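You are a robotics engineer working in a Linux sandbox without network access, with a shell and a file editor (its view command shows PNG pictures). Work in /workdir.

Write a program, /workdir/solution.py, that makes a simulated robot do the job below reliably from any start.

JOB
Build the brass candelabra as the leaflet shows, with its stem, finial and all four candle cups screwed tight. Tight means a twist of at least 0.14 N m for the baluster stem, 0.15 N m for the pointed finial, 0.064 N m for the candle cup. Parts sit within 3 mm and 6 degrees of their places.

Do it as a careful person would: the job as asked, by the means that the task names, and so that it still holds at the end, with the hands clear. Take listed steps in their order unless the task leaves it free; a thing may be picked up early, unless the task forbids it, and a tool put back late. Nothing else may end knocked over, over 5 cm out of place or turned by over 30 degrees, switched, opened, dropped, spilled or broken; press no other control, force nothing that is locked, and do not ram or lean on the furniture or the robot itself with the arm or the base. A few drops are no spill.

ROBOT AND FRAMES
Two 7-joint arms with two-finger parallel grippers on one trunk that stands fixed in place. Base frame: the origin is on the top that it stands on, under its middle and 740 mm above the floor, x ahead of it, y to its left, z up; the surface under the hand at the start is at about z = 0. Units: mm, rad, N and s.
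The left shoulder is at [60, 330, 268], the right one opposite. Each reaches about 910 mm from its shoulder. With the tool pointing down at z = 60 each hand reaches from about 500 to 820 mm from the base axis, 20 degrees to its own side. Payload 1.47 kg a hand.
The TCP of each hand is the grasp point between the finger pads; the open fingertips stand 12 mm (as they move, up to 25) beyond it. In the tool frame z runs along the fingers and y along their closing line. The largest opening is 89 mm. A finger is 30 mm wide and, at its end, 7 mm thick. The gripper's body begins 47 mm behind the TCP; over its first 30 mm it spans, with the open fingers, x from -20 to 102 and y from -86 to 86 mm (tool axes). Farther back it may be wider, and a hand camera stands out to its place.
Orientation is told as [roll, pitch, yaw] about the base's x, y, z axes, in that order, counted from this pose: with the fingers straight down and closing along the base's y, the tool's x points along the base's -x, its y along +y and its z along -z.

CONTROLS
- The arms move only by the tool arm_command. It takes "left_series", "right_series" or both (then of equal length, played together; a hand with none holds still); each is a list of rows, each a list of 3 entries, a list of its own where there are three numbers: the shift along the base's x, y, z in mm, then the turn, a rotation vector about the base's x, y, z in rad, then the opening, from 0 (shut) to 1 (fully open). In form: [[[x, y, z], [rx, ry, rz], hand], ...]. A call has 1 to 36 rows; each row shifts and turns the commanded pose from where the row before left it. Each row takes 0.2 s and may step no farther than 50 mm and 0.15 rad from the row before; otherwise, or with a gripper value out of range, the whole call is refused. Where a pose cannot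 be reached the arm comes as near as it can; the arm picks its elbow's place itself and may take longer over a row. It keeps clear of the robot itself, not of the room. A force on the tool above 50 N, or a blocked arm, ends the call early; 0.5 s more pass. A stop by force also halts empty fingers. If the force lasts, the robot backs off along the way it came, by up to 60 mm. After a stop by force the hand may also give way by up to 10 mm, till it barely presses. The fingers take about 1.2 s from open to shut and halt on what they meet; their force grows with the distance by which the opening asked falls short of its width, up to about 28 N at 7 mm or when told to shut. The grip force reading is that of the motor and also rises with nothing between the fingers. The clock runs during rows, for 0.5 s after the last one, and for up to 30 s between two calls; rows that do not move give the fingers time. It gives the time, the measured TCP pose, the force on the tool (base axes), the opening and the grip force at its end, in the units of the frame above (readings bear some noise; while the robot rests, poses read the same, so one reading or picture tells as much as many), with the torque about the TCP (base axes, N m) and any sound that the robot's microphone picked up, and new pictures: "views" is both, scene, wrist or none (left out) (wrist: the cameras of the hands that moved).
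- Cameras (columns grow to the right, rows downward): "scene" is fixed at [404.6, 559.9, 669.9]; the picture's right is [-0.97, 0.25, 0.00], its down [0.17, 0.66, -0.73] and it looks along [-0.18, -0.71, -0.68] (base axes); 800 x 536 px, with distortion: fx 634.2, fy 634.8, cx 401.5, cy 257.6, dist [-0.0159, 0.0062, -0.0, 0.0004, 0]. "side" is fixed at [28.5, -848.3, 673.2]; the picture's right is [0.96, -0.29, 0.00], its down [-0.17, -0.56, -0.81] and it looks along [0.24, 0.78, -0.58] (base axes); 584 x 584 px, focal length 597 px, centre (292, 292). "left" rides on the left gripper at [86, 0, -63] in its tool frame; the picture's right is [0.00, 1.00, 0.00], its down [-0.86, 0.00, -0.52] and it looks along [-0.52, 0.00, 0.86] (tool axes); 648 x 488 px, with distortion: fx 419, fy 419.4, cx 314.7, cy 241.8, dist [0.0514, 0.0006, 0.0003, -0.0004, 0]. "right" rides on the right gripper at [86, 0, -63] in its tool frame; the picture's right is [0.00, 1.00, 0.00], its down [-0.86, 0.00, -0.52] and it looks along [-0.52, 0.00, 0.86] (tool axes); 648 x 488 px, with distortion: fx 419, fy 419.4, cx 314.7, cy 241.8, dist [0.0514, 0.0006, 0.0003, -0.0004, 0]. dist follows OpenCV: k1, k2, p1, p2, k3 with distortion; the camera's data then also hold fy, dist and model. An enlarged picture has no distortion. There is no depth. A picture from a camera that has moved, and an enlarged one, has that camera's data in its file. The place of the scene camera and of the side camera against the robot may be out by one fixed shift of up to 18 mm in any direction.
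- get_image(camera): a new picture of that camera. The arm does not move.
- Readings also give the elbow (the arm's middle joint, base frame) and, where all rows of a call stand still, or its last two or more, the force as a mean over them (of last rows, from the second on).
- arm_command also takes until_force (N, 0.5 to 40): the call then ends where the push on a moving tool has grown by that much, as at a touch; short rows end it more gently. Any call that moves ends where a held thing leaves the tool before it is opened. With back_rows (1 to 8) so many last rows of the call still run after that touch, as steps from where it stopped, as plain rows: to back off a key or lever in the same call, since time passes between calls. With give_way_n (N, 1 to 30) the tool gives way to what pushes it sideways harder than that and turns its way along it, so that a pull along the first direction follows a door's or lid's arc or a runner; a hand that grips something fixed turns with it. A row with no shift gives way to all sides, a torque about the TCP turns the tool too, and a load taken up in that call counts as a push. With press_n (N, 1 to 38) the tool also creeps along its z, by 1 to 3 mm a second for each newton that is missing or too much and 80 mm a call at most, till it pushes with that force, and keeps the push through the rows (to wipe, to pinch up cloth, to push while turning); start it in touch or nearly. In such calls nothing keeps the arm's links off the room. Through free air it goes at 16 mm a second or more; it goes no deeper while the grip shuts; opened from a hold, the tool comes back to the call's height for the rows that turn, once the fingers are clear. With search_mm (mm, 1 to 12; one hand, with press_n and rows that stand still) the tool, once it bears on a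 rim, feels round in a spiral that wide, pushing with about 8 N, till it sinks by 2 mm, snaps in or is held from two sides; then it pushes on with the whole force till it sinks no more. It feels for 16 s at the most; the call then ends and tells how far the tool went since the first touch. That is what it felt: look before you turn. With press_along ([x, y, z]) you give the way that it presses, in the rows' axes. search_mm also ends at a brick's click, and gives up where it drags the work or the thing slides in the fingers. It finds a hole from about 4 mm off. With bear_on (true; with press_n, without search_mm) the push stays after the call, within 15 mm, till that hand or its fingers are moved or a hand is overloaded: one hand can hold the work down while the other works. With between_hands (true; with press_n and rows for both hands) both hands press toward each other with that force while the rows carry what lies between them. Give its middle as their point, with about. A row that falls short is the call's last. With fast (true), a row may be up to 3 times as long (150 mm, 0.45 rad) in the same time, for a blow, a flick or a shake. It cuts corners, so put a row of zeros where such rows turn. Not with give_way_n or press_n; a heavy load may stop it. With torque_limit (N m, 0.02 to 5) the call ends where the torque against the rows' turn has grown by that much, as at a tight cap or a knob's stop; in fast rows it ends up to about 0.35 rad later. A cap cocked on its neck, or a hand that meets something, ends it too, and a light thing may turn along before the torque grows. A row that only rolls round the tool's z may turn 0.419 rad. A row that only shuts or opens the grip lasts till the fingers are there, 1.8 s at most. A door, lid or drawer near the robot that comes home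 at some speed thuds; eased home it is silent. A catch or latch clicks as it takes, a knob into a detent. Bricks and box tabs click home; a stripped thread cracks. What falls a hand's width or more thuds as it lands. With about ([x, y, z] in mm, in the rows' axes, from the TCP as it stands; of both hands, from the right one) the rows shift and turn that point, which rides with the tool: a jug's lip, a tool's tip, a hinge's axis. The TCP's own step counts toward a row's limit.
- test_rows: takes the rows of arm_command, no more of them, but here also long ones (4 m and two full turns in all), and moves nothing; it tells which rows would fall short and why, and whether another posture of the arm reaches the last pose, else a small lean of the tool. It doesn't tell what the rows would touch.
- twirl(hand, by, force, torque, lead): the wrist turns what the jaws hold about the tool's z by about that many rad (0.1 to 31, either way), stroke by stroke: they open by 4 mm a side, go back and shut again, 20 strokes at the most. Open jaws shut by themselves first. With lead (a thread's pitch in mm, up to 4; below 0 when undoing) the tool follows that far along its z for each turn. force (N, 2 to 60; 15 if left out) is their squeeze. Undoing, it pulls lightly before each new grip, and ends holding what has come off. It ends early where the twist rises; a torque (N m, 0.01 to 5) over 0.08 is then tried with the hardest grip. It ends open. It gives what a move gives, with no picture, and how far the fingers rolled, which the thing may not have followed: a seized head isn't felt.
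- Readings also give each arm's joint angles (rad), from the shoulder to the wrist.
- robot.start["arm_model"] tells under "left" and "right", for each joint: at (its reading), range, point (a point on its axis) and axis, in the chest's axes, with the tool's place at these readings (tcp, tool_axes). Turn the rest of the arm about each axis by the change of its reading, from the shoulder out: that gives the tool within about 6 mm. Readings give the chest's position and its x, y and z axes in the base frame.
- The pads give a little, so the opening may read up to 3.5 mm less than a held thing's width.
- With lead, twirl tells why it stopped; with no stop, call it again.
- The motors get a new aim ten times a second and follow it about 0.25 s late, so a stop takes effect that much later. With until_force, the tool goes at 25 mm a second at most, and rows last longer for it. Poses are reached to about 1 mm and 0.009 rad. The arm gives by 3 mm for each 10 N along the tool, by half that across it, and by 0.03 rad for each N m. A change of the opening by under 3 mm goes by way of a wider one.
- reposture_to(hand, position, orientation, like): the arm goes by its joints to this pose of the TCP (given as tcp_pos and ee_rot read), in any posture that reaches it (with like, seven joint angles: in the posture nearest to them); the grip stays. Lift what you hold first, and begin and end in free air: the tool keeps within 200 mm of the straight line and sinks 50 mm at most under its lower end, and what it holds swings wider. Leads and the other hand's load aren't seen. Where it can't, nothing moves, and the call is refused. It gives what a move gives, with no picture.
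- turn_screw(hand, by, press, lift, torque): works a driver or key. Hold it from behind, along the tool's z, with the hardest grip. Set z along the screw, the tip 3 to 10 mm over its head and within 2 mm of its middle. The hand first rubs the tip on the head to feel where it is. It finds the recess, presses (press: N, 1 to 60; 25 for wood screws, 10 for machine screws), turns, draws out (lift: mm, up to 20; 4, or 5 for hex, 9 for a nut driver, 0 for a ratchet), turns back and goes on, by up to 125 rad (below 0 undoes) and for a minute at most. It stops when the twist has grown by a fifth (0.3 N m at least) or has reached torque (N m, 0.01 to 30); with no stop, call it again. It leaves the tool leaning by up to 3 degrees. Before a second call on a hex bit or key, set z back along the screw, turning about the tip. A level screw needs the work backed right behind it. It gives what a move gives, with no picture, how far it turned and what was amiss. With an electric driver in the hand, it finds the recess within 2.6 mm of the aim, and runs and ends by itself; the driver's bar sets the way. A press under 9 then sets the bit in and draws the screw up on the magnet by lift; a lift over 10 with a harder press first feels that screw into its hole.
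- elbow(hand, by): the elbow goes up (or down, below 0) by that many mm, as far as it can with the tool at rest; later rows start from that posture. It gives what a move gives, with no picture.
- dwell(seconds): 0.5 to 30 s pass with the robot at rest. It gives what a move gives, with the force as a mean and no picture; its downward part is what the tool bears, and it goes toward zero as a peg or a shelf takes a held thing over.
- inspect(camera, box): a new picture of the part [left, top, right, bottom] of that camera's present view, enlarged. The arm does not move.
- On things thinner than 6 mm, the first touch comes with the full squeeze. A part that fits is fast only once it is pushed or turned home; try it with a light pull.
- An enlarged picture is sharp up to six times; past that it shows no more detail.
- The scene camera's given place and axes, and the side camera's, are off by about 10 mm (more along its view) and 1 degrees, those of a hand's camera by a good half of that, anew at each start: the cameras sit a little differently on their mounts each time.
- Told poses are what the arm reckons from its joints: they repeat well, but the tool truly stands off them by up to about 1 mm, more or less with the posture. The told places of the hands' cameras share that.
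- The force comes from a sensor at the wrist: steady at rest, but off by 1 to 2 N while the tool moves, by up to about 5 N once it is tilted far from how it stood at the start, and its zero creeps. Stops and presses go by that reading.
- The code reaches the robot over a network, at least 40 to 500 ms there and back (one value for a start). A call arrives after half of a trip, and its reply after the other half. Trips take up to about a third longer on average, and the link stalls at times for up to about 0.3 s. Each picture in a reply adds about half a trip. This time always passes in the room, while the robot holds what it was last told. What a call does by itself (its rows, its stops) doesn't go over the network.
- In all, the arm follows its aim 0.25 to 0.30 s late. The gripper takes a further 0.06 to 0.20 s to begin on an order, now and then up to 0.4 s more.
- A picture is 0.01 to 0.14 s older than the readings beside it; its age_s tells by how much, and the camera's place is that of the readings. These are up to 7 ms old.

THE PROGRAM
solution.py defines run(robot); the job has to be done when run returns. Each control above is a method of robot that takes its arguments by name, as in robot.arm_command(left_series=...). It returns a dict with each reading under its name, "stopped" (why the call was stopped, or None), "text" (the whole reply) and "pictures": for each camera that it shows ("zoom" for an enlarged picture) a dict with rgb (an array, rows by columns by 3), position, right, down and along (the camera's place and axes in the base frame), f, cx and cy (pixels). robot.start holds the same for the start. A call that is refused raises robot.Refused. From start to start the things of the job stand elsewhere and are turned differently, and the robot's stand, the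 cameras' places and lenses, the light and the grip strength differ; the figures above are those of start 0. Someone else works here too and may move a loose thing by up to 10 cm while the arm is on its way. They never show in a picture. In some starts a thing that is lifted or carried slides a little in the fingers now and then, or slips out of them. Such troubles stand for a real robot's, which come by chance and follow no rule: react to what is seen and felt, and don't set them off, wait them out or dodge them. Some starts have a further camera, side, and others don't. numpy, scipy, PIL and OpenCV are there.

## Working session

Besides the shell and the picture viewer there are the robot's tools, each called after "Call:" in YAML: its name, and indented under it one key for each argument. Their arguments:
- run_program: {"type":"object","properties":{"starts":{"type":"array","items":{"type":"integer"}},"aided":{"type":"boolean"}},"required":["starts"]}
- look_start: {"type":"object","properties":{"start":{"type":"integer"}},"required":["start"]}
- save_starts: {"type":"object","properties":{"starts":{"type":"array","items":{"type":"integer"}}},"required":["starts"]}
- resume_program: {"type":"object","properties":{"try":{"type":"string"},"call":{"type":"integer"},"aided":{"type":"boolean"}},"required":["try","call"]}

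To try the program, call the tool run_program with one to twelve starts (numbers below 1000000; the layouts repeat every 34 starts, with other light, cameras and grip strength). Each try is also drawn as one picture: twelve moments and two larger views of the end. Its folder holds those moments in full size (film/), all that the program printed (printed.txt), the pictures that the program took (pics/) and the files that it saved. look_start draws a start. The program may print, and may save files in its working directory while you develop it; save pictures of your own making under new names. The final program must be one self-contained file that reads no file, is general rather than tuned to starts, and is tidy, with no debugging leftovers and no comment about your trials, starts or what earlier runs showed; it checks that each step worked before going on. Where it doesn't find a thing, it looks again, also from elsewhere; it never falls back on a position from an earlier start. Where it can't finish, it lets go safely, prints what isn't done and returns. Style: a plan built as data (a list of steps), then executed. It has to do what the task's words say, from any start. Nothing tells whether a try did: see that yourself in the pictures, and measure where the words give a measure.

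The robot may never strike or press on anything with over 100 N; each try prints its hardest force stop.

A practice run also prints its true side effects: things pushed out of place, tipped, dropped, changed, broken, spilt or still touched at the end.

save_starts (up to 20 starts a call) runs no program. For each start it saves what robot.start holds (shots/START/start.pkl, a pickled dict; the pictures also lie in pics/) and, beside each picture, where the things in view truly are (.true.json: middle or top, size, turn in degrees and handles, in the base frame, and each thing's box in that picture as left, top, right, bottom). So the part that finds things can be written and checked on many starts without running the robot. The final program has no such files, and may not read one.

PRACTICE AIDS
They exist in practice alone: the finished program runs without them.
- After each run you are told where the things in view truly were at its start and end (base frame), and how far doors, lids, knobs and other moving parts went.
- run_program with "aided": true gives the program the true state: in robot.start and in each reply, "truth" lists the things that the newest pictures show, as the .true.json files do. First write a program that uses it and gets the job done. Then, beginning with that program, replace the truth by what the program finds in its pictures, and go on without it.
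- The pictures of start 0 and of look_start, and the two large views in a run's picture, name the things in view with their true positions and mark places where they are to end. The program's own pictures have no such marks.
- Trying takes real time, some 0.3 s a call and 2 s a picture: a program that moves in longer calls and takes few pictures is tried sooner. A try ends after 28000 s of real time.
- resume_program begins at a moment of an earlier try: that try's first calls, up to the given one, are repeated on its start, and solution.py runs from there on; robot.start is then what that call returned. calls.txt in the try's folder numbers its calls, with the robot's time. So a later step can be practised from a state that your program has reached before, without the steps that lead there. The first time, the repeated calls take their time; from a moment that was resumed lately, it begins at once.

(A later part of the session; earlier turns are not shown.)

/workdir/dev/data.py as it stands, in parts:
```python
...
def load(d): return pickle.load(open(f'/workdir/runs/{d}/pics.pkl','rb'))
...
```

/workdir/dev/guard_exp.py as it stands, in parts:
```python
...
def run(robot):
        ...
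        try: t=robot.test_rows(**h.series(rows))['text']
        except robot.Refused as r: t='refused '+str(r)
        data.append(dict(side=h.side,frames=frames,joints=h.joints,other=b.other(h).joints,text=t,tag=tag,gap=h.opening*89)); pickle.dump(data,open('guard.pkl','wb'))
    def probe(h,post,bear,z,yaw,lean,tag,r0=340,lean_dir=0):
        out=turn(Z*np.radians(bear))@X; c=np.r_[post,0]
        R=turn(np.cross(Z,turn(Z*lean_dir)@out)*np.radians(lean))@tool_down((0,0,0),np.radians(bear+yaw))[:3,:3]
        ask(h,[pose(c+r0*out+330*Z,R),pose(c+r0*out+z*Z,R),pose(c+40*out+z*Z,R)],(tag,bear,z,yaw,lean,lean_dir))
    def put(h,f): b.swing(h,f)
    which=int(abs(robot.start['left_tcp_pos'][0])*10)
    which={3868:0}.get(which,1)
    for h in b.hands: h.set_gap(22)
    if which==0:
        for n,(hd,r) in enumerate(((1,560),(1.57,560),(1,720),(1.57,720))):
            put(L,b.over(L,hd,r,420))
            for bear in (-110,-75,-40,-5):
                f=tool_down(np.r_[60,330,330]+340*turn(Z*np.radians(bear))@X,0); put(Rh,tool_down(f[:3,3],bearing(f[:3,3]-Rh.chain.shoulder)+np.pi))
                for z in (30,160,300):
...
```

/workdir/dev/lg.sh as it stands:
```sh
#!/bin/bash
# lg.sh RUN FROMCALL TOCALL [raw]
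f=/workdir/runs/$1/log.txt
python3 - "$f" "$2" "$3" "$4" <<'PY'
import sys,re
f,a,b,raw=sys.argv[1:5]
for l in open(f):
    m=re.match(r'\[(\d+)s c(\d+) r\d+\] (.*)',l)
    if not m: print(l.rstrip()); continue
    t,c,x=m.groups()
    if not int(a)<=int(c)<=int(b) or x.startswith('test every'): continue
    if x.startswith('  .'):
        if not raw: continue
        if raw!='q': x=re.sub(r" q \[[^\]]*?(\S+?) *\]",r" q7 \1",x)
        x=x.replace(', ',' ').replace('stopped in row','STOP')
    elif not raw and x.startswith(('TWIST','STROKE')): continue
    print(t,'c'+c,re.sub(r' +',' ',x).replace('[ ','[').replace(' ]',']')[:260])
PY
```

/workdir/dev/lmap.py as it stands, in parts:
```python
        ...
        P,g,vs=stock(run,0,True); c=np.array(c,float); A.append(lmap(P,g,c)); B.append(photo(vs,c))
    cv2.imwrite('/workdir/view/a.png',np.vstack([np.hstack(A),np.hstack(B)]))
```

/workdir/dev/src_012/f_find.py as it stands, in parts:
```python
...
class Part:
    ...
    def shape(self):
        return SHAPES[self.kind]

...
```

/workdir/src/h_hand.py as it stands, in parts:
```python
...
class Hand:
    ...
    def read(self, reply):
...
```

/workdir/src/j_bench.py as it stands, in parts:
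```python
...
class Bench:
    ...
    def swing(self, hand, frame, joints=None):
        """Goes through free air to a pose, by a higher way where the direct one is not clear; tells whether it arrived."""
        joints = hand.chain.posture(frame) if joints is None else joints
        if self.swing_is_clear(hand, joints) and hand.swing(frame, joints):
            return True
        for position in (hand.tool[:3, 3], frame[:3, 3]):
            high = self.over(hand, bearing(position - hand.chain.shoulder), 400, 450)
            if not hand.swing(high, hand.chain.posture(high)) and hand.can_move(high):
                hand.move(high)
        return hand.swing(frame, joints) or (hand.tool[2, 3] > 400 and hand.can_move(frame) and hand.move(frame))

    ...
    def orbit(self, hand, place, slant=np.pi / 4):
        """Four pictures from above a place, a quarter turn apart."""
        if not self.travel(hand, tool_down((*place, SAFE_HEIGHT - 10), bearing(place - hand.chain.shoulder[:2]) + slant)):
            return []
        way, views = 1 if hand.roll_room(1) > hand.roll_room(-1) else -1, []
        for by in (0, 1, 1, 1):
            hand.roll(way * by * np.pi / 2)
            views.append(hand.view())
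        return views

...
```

```bash
cd /workdir && dev/lg.sh 014_start146 0 14 q | cut -c1-200; python3 - <<'E'
import re,collections
L=open('runs/014_start146/log.txt').read().split('\n'); C=collections.Counter()
for l in L:
    if 'passed its limit' in l:
        m=re.search(r'\. (\w) \[(.*?)\]',l); p=[round(float(x)/40)*40 for x in m[2].split(',')]; C[(m[1],*p)]+=1
print(C.most_common(12))
E
ls runs/014_start146 runs/014_start146/film shots/10/pics; for s in 140 144 157 145 159; do grep -c "passed its limit" runs/014_start$s/log.txt; done
```

```text
0 c0  . l [421.3 482.9 274.9] [0. 0. 0.] F [0.0 0.0 0.0] T [0.0 0.0 0.0] g 88.8 q [-0.49 -0.29 0.08 2.2 0.02 1.23 2.72]
0 c0  . r [463.3 -11.1 336.8] [0. -0. -0.] F [0.0 0.0 0.0] T [0.0 0.0 0.0] g 88.8 q [0.46 0.13 0.23 1.58 -0.03 1.44 -2.45]
0 c0 STEP ('make_room',)
1 c1  . l [421.2 482.4 315.1] [0. -0. 0.] F [0.1 -0.1 -0.2] T [0.01 0.02 0.0] g 88.8 q [-0.5 -0.3 0.08 2.1 0.02 1.34 2.72] left joints allow a turn about the tool's z of: [6.283 -0.349]
2 c2  . l [421.0 482.9 349.7] [0. 0. 0.] F [-0.3 0.0 -0.2] T [0.01 -0.03 0.02] g 88.8 q [-0.5 -0.29 0.08 1.99 0.02 1.44 2.72] left joints allow a turn about the tool's z of: [6.283 -0.349]
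2 c3  . r [463.3 -11.1 349.8] [0. -0. -0.] F [0.0 -0.1 -0.3] T [0.02 0.0 0.0] g 88.8 q [0.46 0.13 0.23 1.54 -0.03 1.47 -2.45] right joints allow a turn about the tool's z of: [5.411 -0.524]
3 c4  . l [400.7 482.8 349.9] [0. 0. 0.] F [0.2 0.2 0.0] T [-0.03 0.04 0.01] g 88.8 q [-0.5 -0.35 0.07 2.05 0.02 1.45 2.7] left joints allow a turn about the tool's z of: [6.283 -0.349]
3 c4 STEP ('choose_site',)
4 c5  . l [400.6 482.8 349.9] [0. 0. 0.] F [0.5 -0.2 -0.2] T [0.03 0.08 0.01] g 88.8 q [-0.5 -0.35 0.07 2.05 0.02 1.45 2.7] left joints allow a turn about the tool's z of: [6.283 -0.349]
7 c6  . r [221.9 -806.3 404.6] [-0.19 -0.14 2.17] F [2.1 3.1 -0.2] T [-0.22 0.12 0.32] g 88.8 q [-1.35 0.35 0.05 1.05 0.12 1.93 -0.28] stops so far: 1 the hardest at 50 N stopped (right hand): the for
9 c7  . r [188.6 -708.1 450.1] [0. 0. 1.89] F [0.3 -0.1 0.1] T [0.02 0.05 0.0] g 88.8 q [-1.28 -0.18 0.04 1.59 0.01 1.73 -0.] stops so far: 1 the hardest at 50 N
11 c8  . r [50.0 -729.4 449.7] [0. -0. 1.54] F [0.0 0.1 0.0] T [-0.02 -0.01 0.0] g 88.8 q [-1.54 -0.18 -0.05 1.59 -0.01 1.73 0.01] stops so far: 1 the hardest at 50 N
12 c9  . r [48.3 -812.4 449.7] [0. 0.01 1.54] F [0.3 4.3 -0.1] T [-0.4 0.04 0.06] g 88.8 q [-1.52 0.11 -0.08 1.27 0.01 1.76 -0.01] stops so far: 2 the hardest at 50 N stopped (right hand): the force o
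13 c11  . r [47.2 -815.3 445.9] [0. 0.04 1.56] F [0.5 -0.1 -0.7] T [0.05 0.06 -0.01] g 88.8 q [-1.52 0.07 -0.08 1.33 0.01 1.7 -0.02] right joints allow a turn about the tool's z of: [2.967 -2.967] sto
20 c12  . l [229.6 119.8 319.6] [-0. -0. -0.11] F [0.2 -0.1 -0.1] T [0.0 0.03 0.01] g 88.8 q [0.92 -0.73 -0.02 2.39 -0.01 1.47 -2.34] stops so far: 3 the hardest at 65 N
20 c13  . l [229.7 119.9 319.6] [-0. -0. -0.1] F [0.0 -0.1 -0.2] T [0.0 0.0 0.02] g 88.8 q [0.92 -0.72 -0.02 2.39 -0.01 1.47 -2.34] left joints allow a turn about the tool's z of: [2.094 -5.76] stops 
[(('r', 40, -800, 440), 204), (('r', 160, -840, 480), 3), (('r', 240, -800, 400), 2), (('r', 200, -800, 360), 1), (('r', 160, -800, 480), 1), (('r', 240, -800, 360), 1), (('r', 160, -800, 440), 1)]
runs/014_start146:
calls.txt
film
film.png
fits
log.txt
pics
printed.txt
solution.py
stock0.pkl
stock1.pkl
stock2.pkl
stock3.pkl
stock4.pkl
stock5.pkl

runs/014_start146/film:
00_0s.png
01_72s.png
02_121s.png
03_297s.png
04_458s.png
05_779s.png
06_962s.png
07_1359s.png
08_1674s.png
09_2285s.png
10_2673s.png
11_3093s.png

shots/10/pics:
000_left.json
000_left.png
000_left.true.json
000_right.json
000_right.png
000_right.true.json
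000_scene.json
000_scene.png
000_scene.true.json
000_side.json
000_side.png
000_side.true.json
0
0
0
0
0
```

View /workdir/runs/014_start146/film.png

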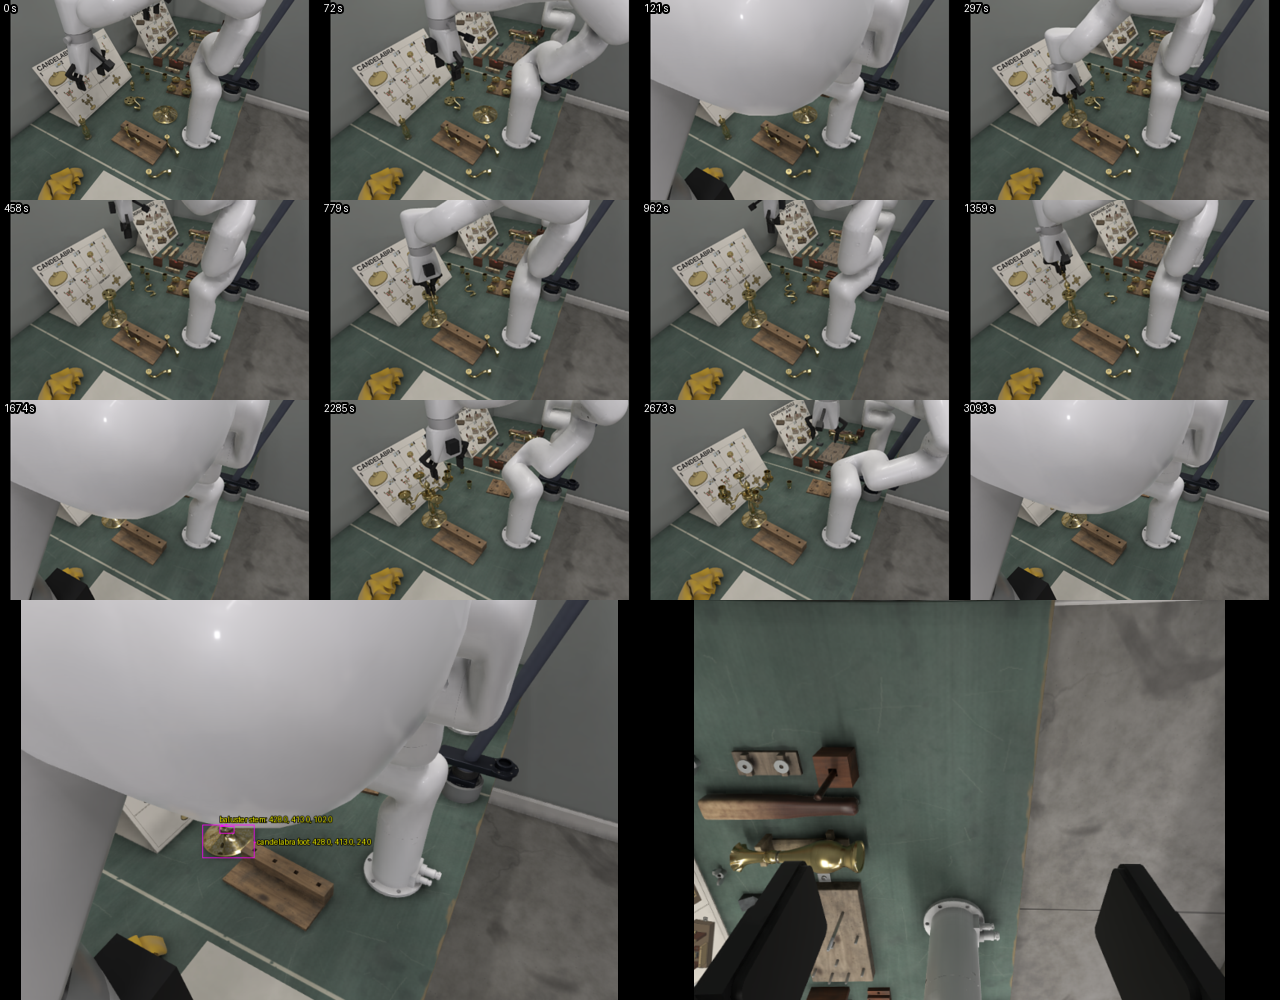

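```bash
cd /workdir && cat > /tmp/t.py <<'E'
import pickle,numpy as np,cv2
T=[]; S=8
ys=np.arange(1300,-1300,-S); xs=np.arange(1000,-400,-S); P=np.stack([*np.meshgrid(xs,ys,indexing='ij'),np.zeros((len(xs),len(ys)))],-1)
for s in range(34):
    st=pickle.load(open(f'shots/{s}/start.pkl','rb')); out=np.zeros(P.shape,np.uint8)
    for cam in ('left','right','side','scene'):
        if cam not in st['pictures']: continue
        p=st['pictures'][cam]; d=P-p['position']; z=d@p['along']; u=(d@p['right'])/z*p['f']+p['cx']; v=(d@p['down'])/z*p['f']+p['cy']
        h,w=p['rgb'].shape[:2]; ok=(z>50)&(u>0)&(u<w-1)&(v>0)&(v<h-1)
        im=cv2.remap(p['rgb'],np.float32(u),np.float32(v),cv2.INTER_LINEAR)
        if cam=='scene' and 'side' in st['pictures']: ok&=(P[...,1]<0)==(p['position'][1]>0)|(out.sum(2)==0)
        out[ok]=im[ok]
    out=np.ascontiguousarray(np.uint8(255*(out/255.)**0.7))
    for y in (-800,800): cv2.line(out,((1300-y)//S,0),((1300-y)//S,175),(255,0,0),1)
    cv2.line(out,(0,300//S),(400,300//S),(255,255,0),1)
    cv2.putText(out,str(s),(3,170),0,0.6,(255,255,255),2); T.append(cv2.copyMakeBorder(out,1,1,1,1,0,value=(255,255,255)))
    print(s,np.round(st['pictures']['scene']['position']).astype(int).tolist(),np.round(st['pictures']['side']['position']).astype(int).tolist() if 'side' in st['pictures'] else '',round(st['left_tcp_pos'][1]),round(st['right_tcp_pos'][1]),end=' | ')
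T+=[T[0]*0]; cv2.imwrite('view/a.png',np.vstack([np.hstack(T[i:i+5]) for i in range(0,35,5)])[:,:,::-1])
E
python3 /tmp/t.py
```

```text
0 [405, 560, 670] [28, -848, 673] -67 -538 | 1 [599, -918, 973] [-227, -501, 778] 6 -293 | 2 [107, 837, 694] [523, 1431, 1123] 162 -82 | 3 [-19, -405, 830] [436, 608, 756] 56 -315 | 4 [315, 686, 709] [63, -791, 445] 75 -268 | 5 [128, -695, 668] [344, 600, 668] 86 -384 | 6 [559, 565, 627] [82, -171, 1002] -22 -438 | 7 [294, 521, 795] [-12, 41, 988] 44 -339 | 8 [-60, -316, 815] [397, -756, 976] 229 -97 | 9 [-45, -463, 799] [213, 629, 739] 124 -292 | 10 [-164, -276, 652] [-73, 927, 651] 460 35 | 11 [-112, 256, 817] [596, 858, 766] 32 -361 | 12 [292, 924, 907] [-132, -177, 966] 57 -269 | 13 [217, 694, 719] [-30, -43, 1388] 61 -310 | 14 [9, -421, 885] [489, -894, 1498] 133 -226 | 15 [-298, -441, 1166] [182, 852, 719] 180 -162 | 16 [383, 632, 640] [72, -806, 642] -35 -489 | 17 [-157, -450, 765] [566, 806, 1005] 90 -230 | 18 [64, -87, 1056] [315, -896, 474] 46 -465 | 19 [51, -459, 832] [-17, 294, 832] 92 -348 | 20 [575, 697, 995] [34, -54, 983] -60 -485 | 21 [-66, -362, 869] [195, 607, 780] 76 -335 | 22 [-146, -393, 854] [266, 1010, 920] 122 -234 | 23 [-123, -493, 734] [152, 1027, 736] 68 -290 | 24 [258, 647, 743] [-221, -343, 781] 124 -258 | 25 [390, 1247, 949] [-321, -1097, 760] -87 -554 | 26 [47, -390, 825] [-139, -2, 1290] 110 -204 | 27 [-169, -422, 797] [206, 892, 1044] 156 -179 | 28 [127, 845, 721] [-42, -296, 784] 413 -31 | 29 [-183, -343, 802] [213, 790, 757] 192 -216 | 30 [68, 703, 717] [55, -309, 825] 174 -182 | 31 [586, 894, 757] [-80, -1111, 758] -31 -498 | 32 [-160, -303, 782] [418, 701, 782] 238 -89 | 33 [279, -899, 1093] [92, 748, 524] 35 -460 | 
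```

View /workdir/view/a.png

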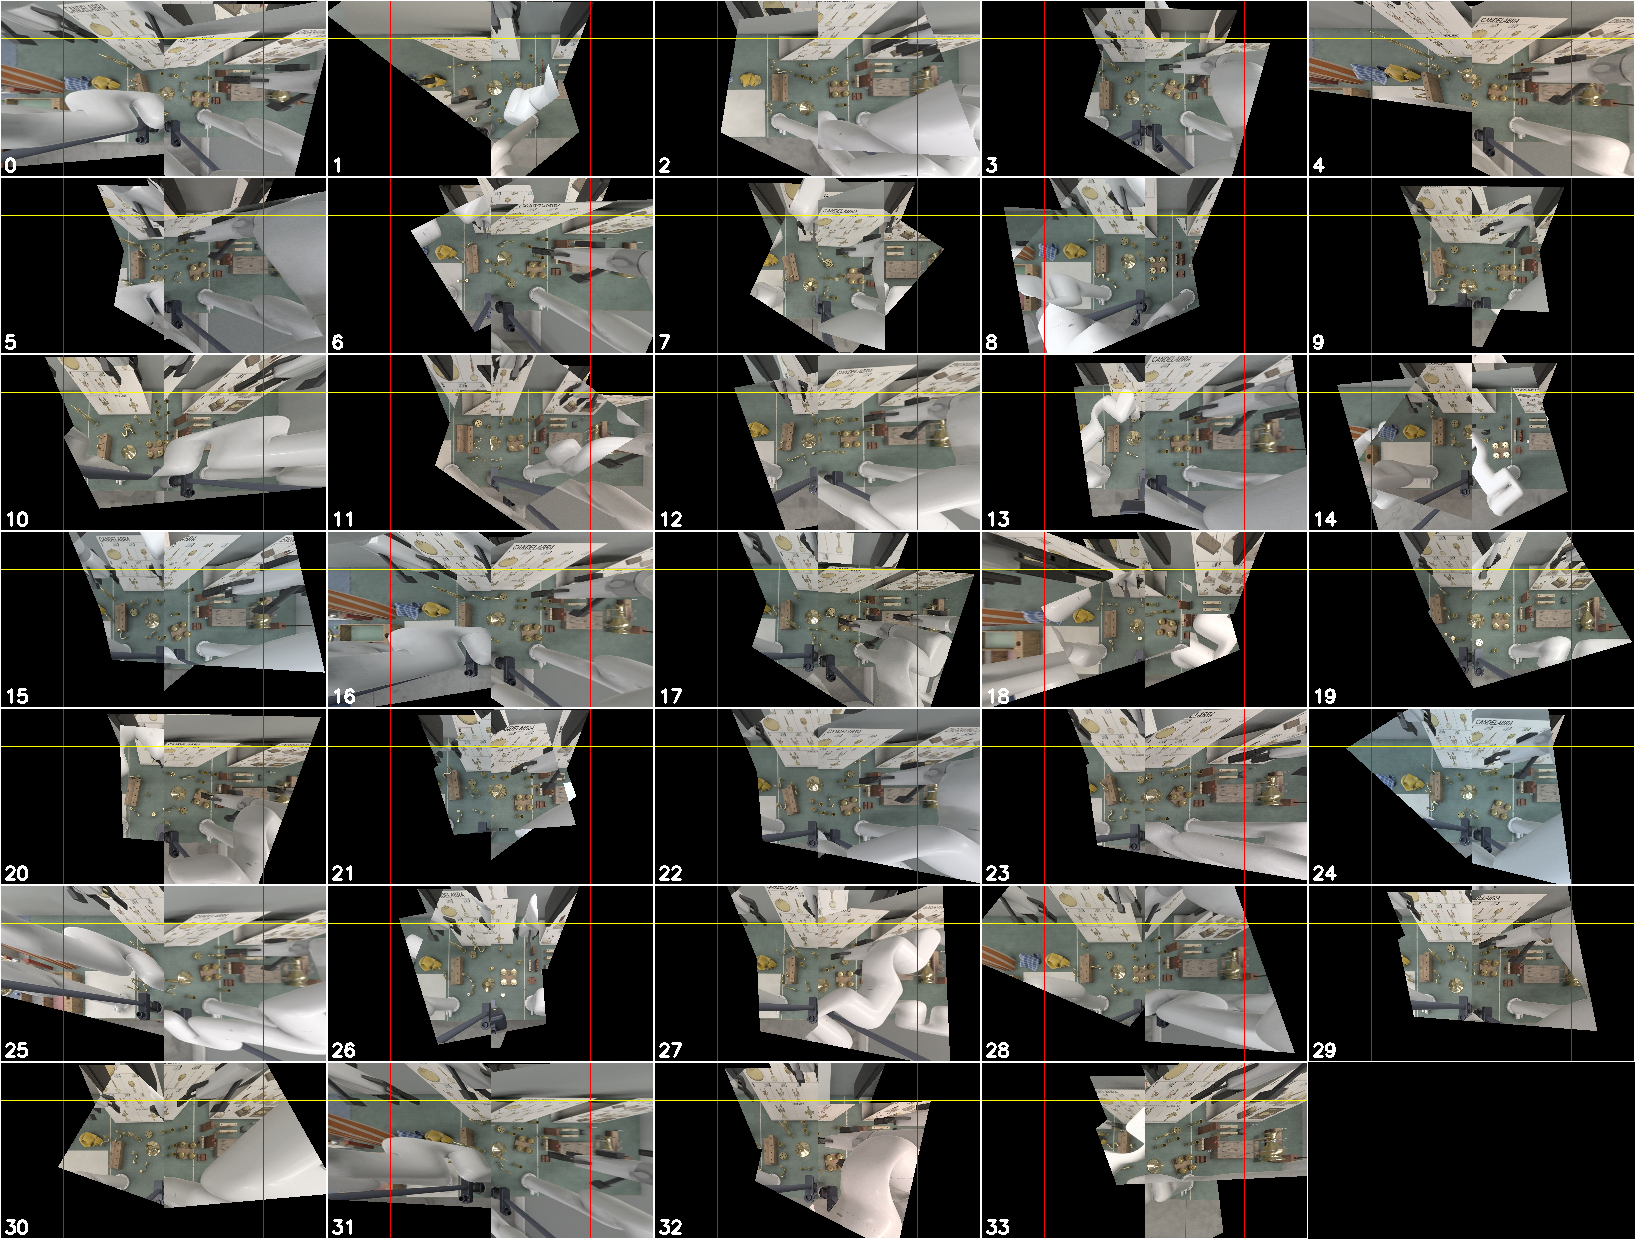

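```bash
cd /workdir && wc -l src/*.py && cat src/a_head.py src/h_hand.py
```

```text
    89 src/a_head.py
    88 src/b_shapes.py
    78 src/c_kin.py
   166 src/d_view.py
    82 src/e_fit.py
   187 src/f_find.py
    63 src/g_ground.py
   178 src/h_hand.py
   292 src/i_plan.py
   205 src/j_bench.py
   256 src/k_handle.py
   343 src/l_build.py
  2027 total
"""Builds the brass candelabra: finds its parts with the hand cameras, then follows the leaflet."""
import contextlib
import copy
import heapq
import itertools
from collections.abc import Callable
from dataclasses import dataclass

import cv2
import numpy as np
from scipy import ndimage
from scipy.interpolate import CubicSpline
from scipy.optimize import least_squares
from scipy.spatial import cKDTree
from scipy.spatial.transform import Rotation

cv2.setNumThreads(1)

# ---------------------------------------------------------------- poses (mm, rad; 4 x 4 matrices)

X, Y, Z = np.eye(3)
TOOL_DOWN = np.diag([-1.0, 1.0, -1.0])


def pose(position=(0, 0, 0), rotation=np.eye(3)):
    result = np.eye(4)
    result[:3, :3], result[:3, 3] = rotation, position
    return result


def turn(vector):
    return Rotation.from_rotvec(vector).as_matrix()


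def rotation_vector(matrix):
    return Rotation.from_matrix(matrix).as_rotvec()


def inverse(frame):
    return pose(-frame[:3, :3].T @ frame[:3, 3], frame[:3, :3].T)


def apply(frame, points):
    return points @ frame[:3, :3].T + frame[:3, 3]


def shifted(frame, shift):
    return pose(frame[:3, 3] + shift, frame[:3, :3])


def turned(frame, vector, about):
    rotation = turn(vector)
    return pose(about + rotation @ (frame[:3, 3] - about), rotation @ frame[:3, :3])


def tool_down(position, yaw):
    """The tool pointing down, its camera looking towards the bearing `yaw`."""
    return pose(position, turn(yaw * Z) @ TOOL_DOWN)


def unit(vectors):
    return vectors / (np.linalg.norm(vectors, axis=-1, keepdims=True) + 1e-12)


def length(vector):
    return float(np.linalg.norm(vector))


def apart(places, place):
    """Distances on the table, heights left aside."""
    return np.linalg.norm(np.asarray(places)[..., :2] - np.asarray(place)[..., :2], axis=-1)


def bearing(vector):
    return float(np.arctan2(vector[1], vector[0]))


def angle(first, second):
    return float(np.arccos(np.clip(unit(first) @ unit(second), -1, 1)))


def nearest_rotation(matrix):
    u, _, vt = np.linalg.svd(matrix)
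    return u @ vt


def grid(*axes):
    return np.stack(np.meshgrid(*axes, indexing="ij"), -1).astype(np.float32)



# ---------------------------------------------------------------- one arm with its gripper and camera

FULL_GAP = 89.0
HEAVY, HEAVY_REACH = "foot", 740  # the part that is near the arm's payload, and how far from the shoulder it is carried


class Setback(Exception):
    """A step did not work out, and may be tried again."""


class Lost(Setback):
    """Things are not where they were taken to be, and have to be looked for anew."""


def fingertip(gap):
    """How far the fingertips stand beyond the TCP."""
    return np.interp(gap, (0, 30, 48, 56, 70, 89), (25, 24.5, 22.5, 21.5, 18, 12))


def gripper_boxes(gap):
    """Boxes (lowest and highest corners) that hold the gripper, in the tool's frame folded onto y > 0; the fingers come first."""
    pad, tip = gap / 2, fingertip(gap)
    return np.float32([[(-15, pad, tip - 8), (15, pad + 8, tip)], [(-16, pad, tip - 44), (16, pad + 14, tip - 8)],
                       [(-15, pad, -35), (15, pad + 26, tip - 44)], [(-15, 8, -75), (15, 55 + 0.35 * gap, -35)],
                       [(-22, -1, -80), (22, 54, -45)], [(-38, -1, -165), (38, 54, -80)], [(-42, -1, -260), (42, 42, -165)],
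                       [(72, -1, -104), (112, 17, -60)], [(36, -1, -130), (80, 16, -88)], [(-58, -1, -125), (-33, 16, -79)]])


def gripper_points(gap, spacing, boxes=slice(None)):
    """Points all through some of the gripper's boxes."""
    points = np.concatenate([grid(*(np.linspace(a, b, int((b - a) / spacing) + 2) for a, b in zip(low, high))).reshape(-1, 3)
                             for low, high in gripper_boxes(gap)[boxes]])
    return np.concatenate([points, points * [1, -1, 1]])


def lowest_points(tool, gap):
    """The heights of the lowest point of the fingers, as they shut from this gap, and of the rest of the gripper."""
    boxes = gripper_boxes(gap)[:8]
    boxes[0, 1, 2] = fingertip(max(gap - 14, 0))
    heights = tool[2, 3] + (boxes * [tool[2, 0], -abs(tool[2, 1]), tool[2, 2]]).min(1).sum(1)
    return heights[:2].min(), heights[2:].min()


def between(start, end, count):
    """Poses evenly spaced from one pose (left out) to another."""
    shares = np.arange(1, count + 1)[:, None] / count
    frames = np.tile(np.eye(4), (count, 1, 1))
    frames[:, :3, 3] = start[:3, 3] + shares * (end - start)[:3, 3]
    frames[:, :3, :3] = turn(shares * rotation_vector(end[:3, :3] @ start[:3, :3].T)) @ start[:3, :3]
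    return frames


def rows_through(frames, step):
    rows = []
    for start, end in itertools.pairwise(frames):
        shift, twist = (end - start)[:3, 3], rotation_vector(end[:3, :3] @ start[:3, :3].T)
        count = int(max(length(shift) / step, length(twist) / 0.14)) + 1
        rows += [(shift / count, twist / count)] * count
    return rows


class Hand:
    STILL = (np.zeros(3), np.zeros(3))

    def __init__(self, robot, side):
        self.robot, self.side, self.outward = robot, side, 1 if side == "left" else -1
        self.chain, self.lens = Chain(robot.start, side), Lens()
        self.opening, self.parked, self.presents = 1.0, False, False
        self.held, self.hold, self.pinch = None, None, None  # the part in the fingers, its pose in the tool's frame, and where it is held
        self.way_out = []  # the places by which the hand came down
        self.read(robot.start)

    def read(self, reply):
        position, angles, self.force, self.torque, self.gap, self.joints = (
            np.array(reply[f"{self.side}_{name}"], float)
            for name in ("tcp_pos", "ee_rot", "force", "wrist_torque", "finger_gap", "joint angles"))
        self.tool = pose(position, Rotation.from_euler("xyz", angles).as_matrix() @ TOOL_DOWN)
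        self.stopped = reply.get("stopped")
        if self.held:
            self.held.frame = self.tool @ self.hold
        trace(self, reply)  # DEV

    def series(self, rows):
        return {f"{self.side}_series": [[shift.tolist(), twist.tolist(), self.opening] for shift, twist in rows]}

    def command(self, rows, **options):
        """Plays the rows (shift, turn); tells whether they ran to their end."""
        self.parked = False
        for first in range(0, len(rows), 36):
            self.read(self.robot.arm_command(**self.series(rows[first:first + 36]), **options))
            self.check_hold()
            if self.stopped:
                return False
        return True

    def check_hold(self):
        stopped = self.stopped
        if self.held and stopped and "changed by" not in stopped and "torque" not in stopped:
            self.read(self.robot.dwell(seconds=1.2))
            self.stopped = stopped
        if self.held and self.gap < 2.5:
            kind, self.held, self.presents = self.held.kind, None, False
            raise Lost(f"the {kind} has slipped out of the fingers")

    def move(self, *frames, step=45.0, guard=None, settle=0):
        """Goes through the poses in straight lines; with a guard (N), a touch ends the move. Tells whether it arrived."""
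        options = {"until_force": guard} if guard else {}
        step = min(step, 25) if self.held and self.held.kind == HEAVY else step
        ran = self.command(rows_through([self.tool, *frames], step) + [self.STILL] * settle, **options)
        if ran and not self.is_at(frames[-1]):
            ran = self.command(rows_through([self.tool, frames[-1]], 5) + [self.STILL], until_force=guard or 6)
        return ran and self.is_at(frames[-1])

    def go(self, *frames, **options):
        if not self.move(*frames, **options):
            raise Setback(f"the {self.side} hand did not get there ({self.stopped or 'out of reach'})")

    def is_at(self, frame):
        return length((frame - self.tool)[:3, 3]) < 4 and length(rotation_vector(frame[:3, :3] @ self.tool[:3, :3].T)) < 0.04

    def can_move(self, *frames):
        rows = rows_through([self.tool, *frames], 45)
        if len(rows) > 36:
            rows = [((end - start)[:3, 3], rotation_vector(end[:3, :3] @ start[:3, :3].T))
                    for start, end in itertools.pairwise([self.tool, *frames])]
        text = self.robot.test_rows(**self.series(rows))["text"]
        note("test", text[:200])  # DEV
        return "fall short" not in text

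    def swing(self, frame, joints):
        """Goes to a pose by the joints; tells whether it arrived."""
        self.parked = False
        angles = Rotation.from_matrix(frame[:3, :3] @ TOOL_DOWN).as_euler("xyz")
        try:
            self.read(self.robot.reposture_to(hand=self.side, position=frame[:3, 3].tolist(), orientation=angles.tolist(),
                                              like=joints.tolist()))
        except self.robot.Refused as refusal:
            note("refused", refusal)  # DEV
            return False
        self.check_hold()
        return self.is_at(frame)

    def set_gap(self, gap):
        self.opening = float(np.clip(gap / FULL_GAP, 0, 1))
        self.command([self.STILL])

    def let_go(self, gap):
        self.held, self.presents = None, False
        self.set_gap(gap)

    def roll(self, by, step=0.41, axis=None, lift=None, **options):
        """Rolls the tool about its z or another axis, rising by `lift` first."""
        axis, count = self.tool[:3, 2] if axis is None else axis, int(abs(by) / step) + 1
        rise = [] if lift is None else [(lift * Z, np.zeros(3))]
        return self.command(rise + [(np.zeros(3), axis * by / count)] * count + [self.STILL], **options)

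    def roll_room(self, way):
        """How far the last joint can roll the tool about its z (way 1) or back (way -1)."""
        _, _, axes = self.chain.forward(self.joints[None])
        way *= np.sign(axes[0, 6] @ self.tool[:3, 2])
        return float(self.chain.limits[1, 6] - way * self.joints[6])

    def view(self, point=None, radius=None):
        """A picture of the hand's camera, enlarged round a point if one is given."""
        if point is None:
            return View(self.robot.get_image(camera=self.side)["pictures"][self.side], self.lens, self.tool[:3, 3])
        whole = self.robot.start["pictures"][self.side]
        local, size = apply(inverse(self.tool @ CAMERA_ON_TOOL @ self.lens.mount), point), np.array(whole["rgb"].shape[1::-1])
        middle = local[:2] / max(local[2], 1) * whole["f"] + (whole["cx"], whole["cy"])
        half = size / 2 * np.clip(2 * radius * whole["f"] / max(local[2], 1) / size[1], 1 / 6, 1)
        middle = np.clip(middle, half, size - half)
        box = np.round([*(middle - half), *(middle + half)]).astype(int).tolist()
        return View(self.robot.inspect(camera=self.side, box=box)["pictures"]["zoom"], self.lens, self.tool[:3, 3])

    def surface(self, spacing, boxes=slice(None)):
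        return apply(self.tool, gripper_points(float(self.gap), spacing, boxes))
```

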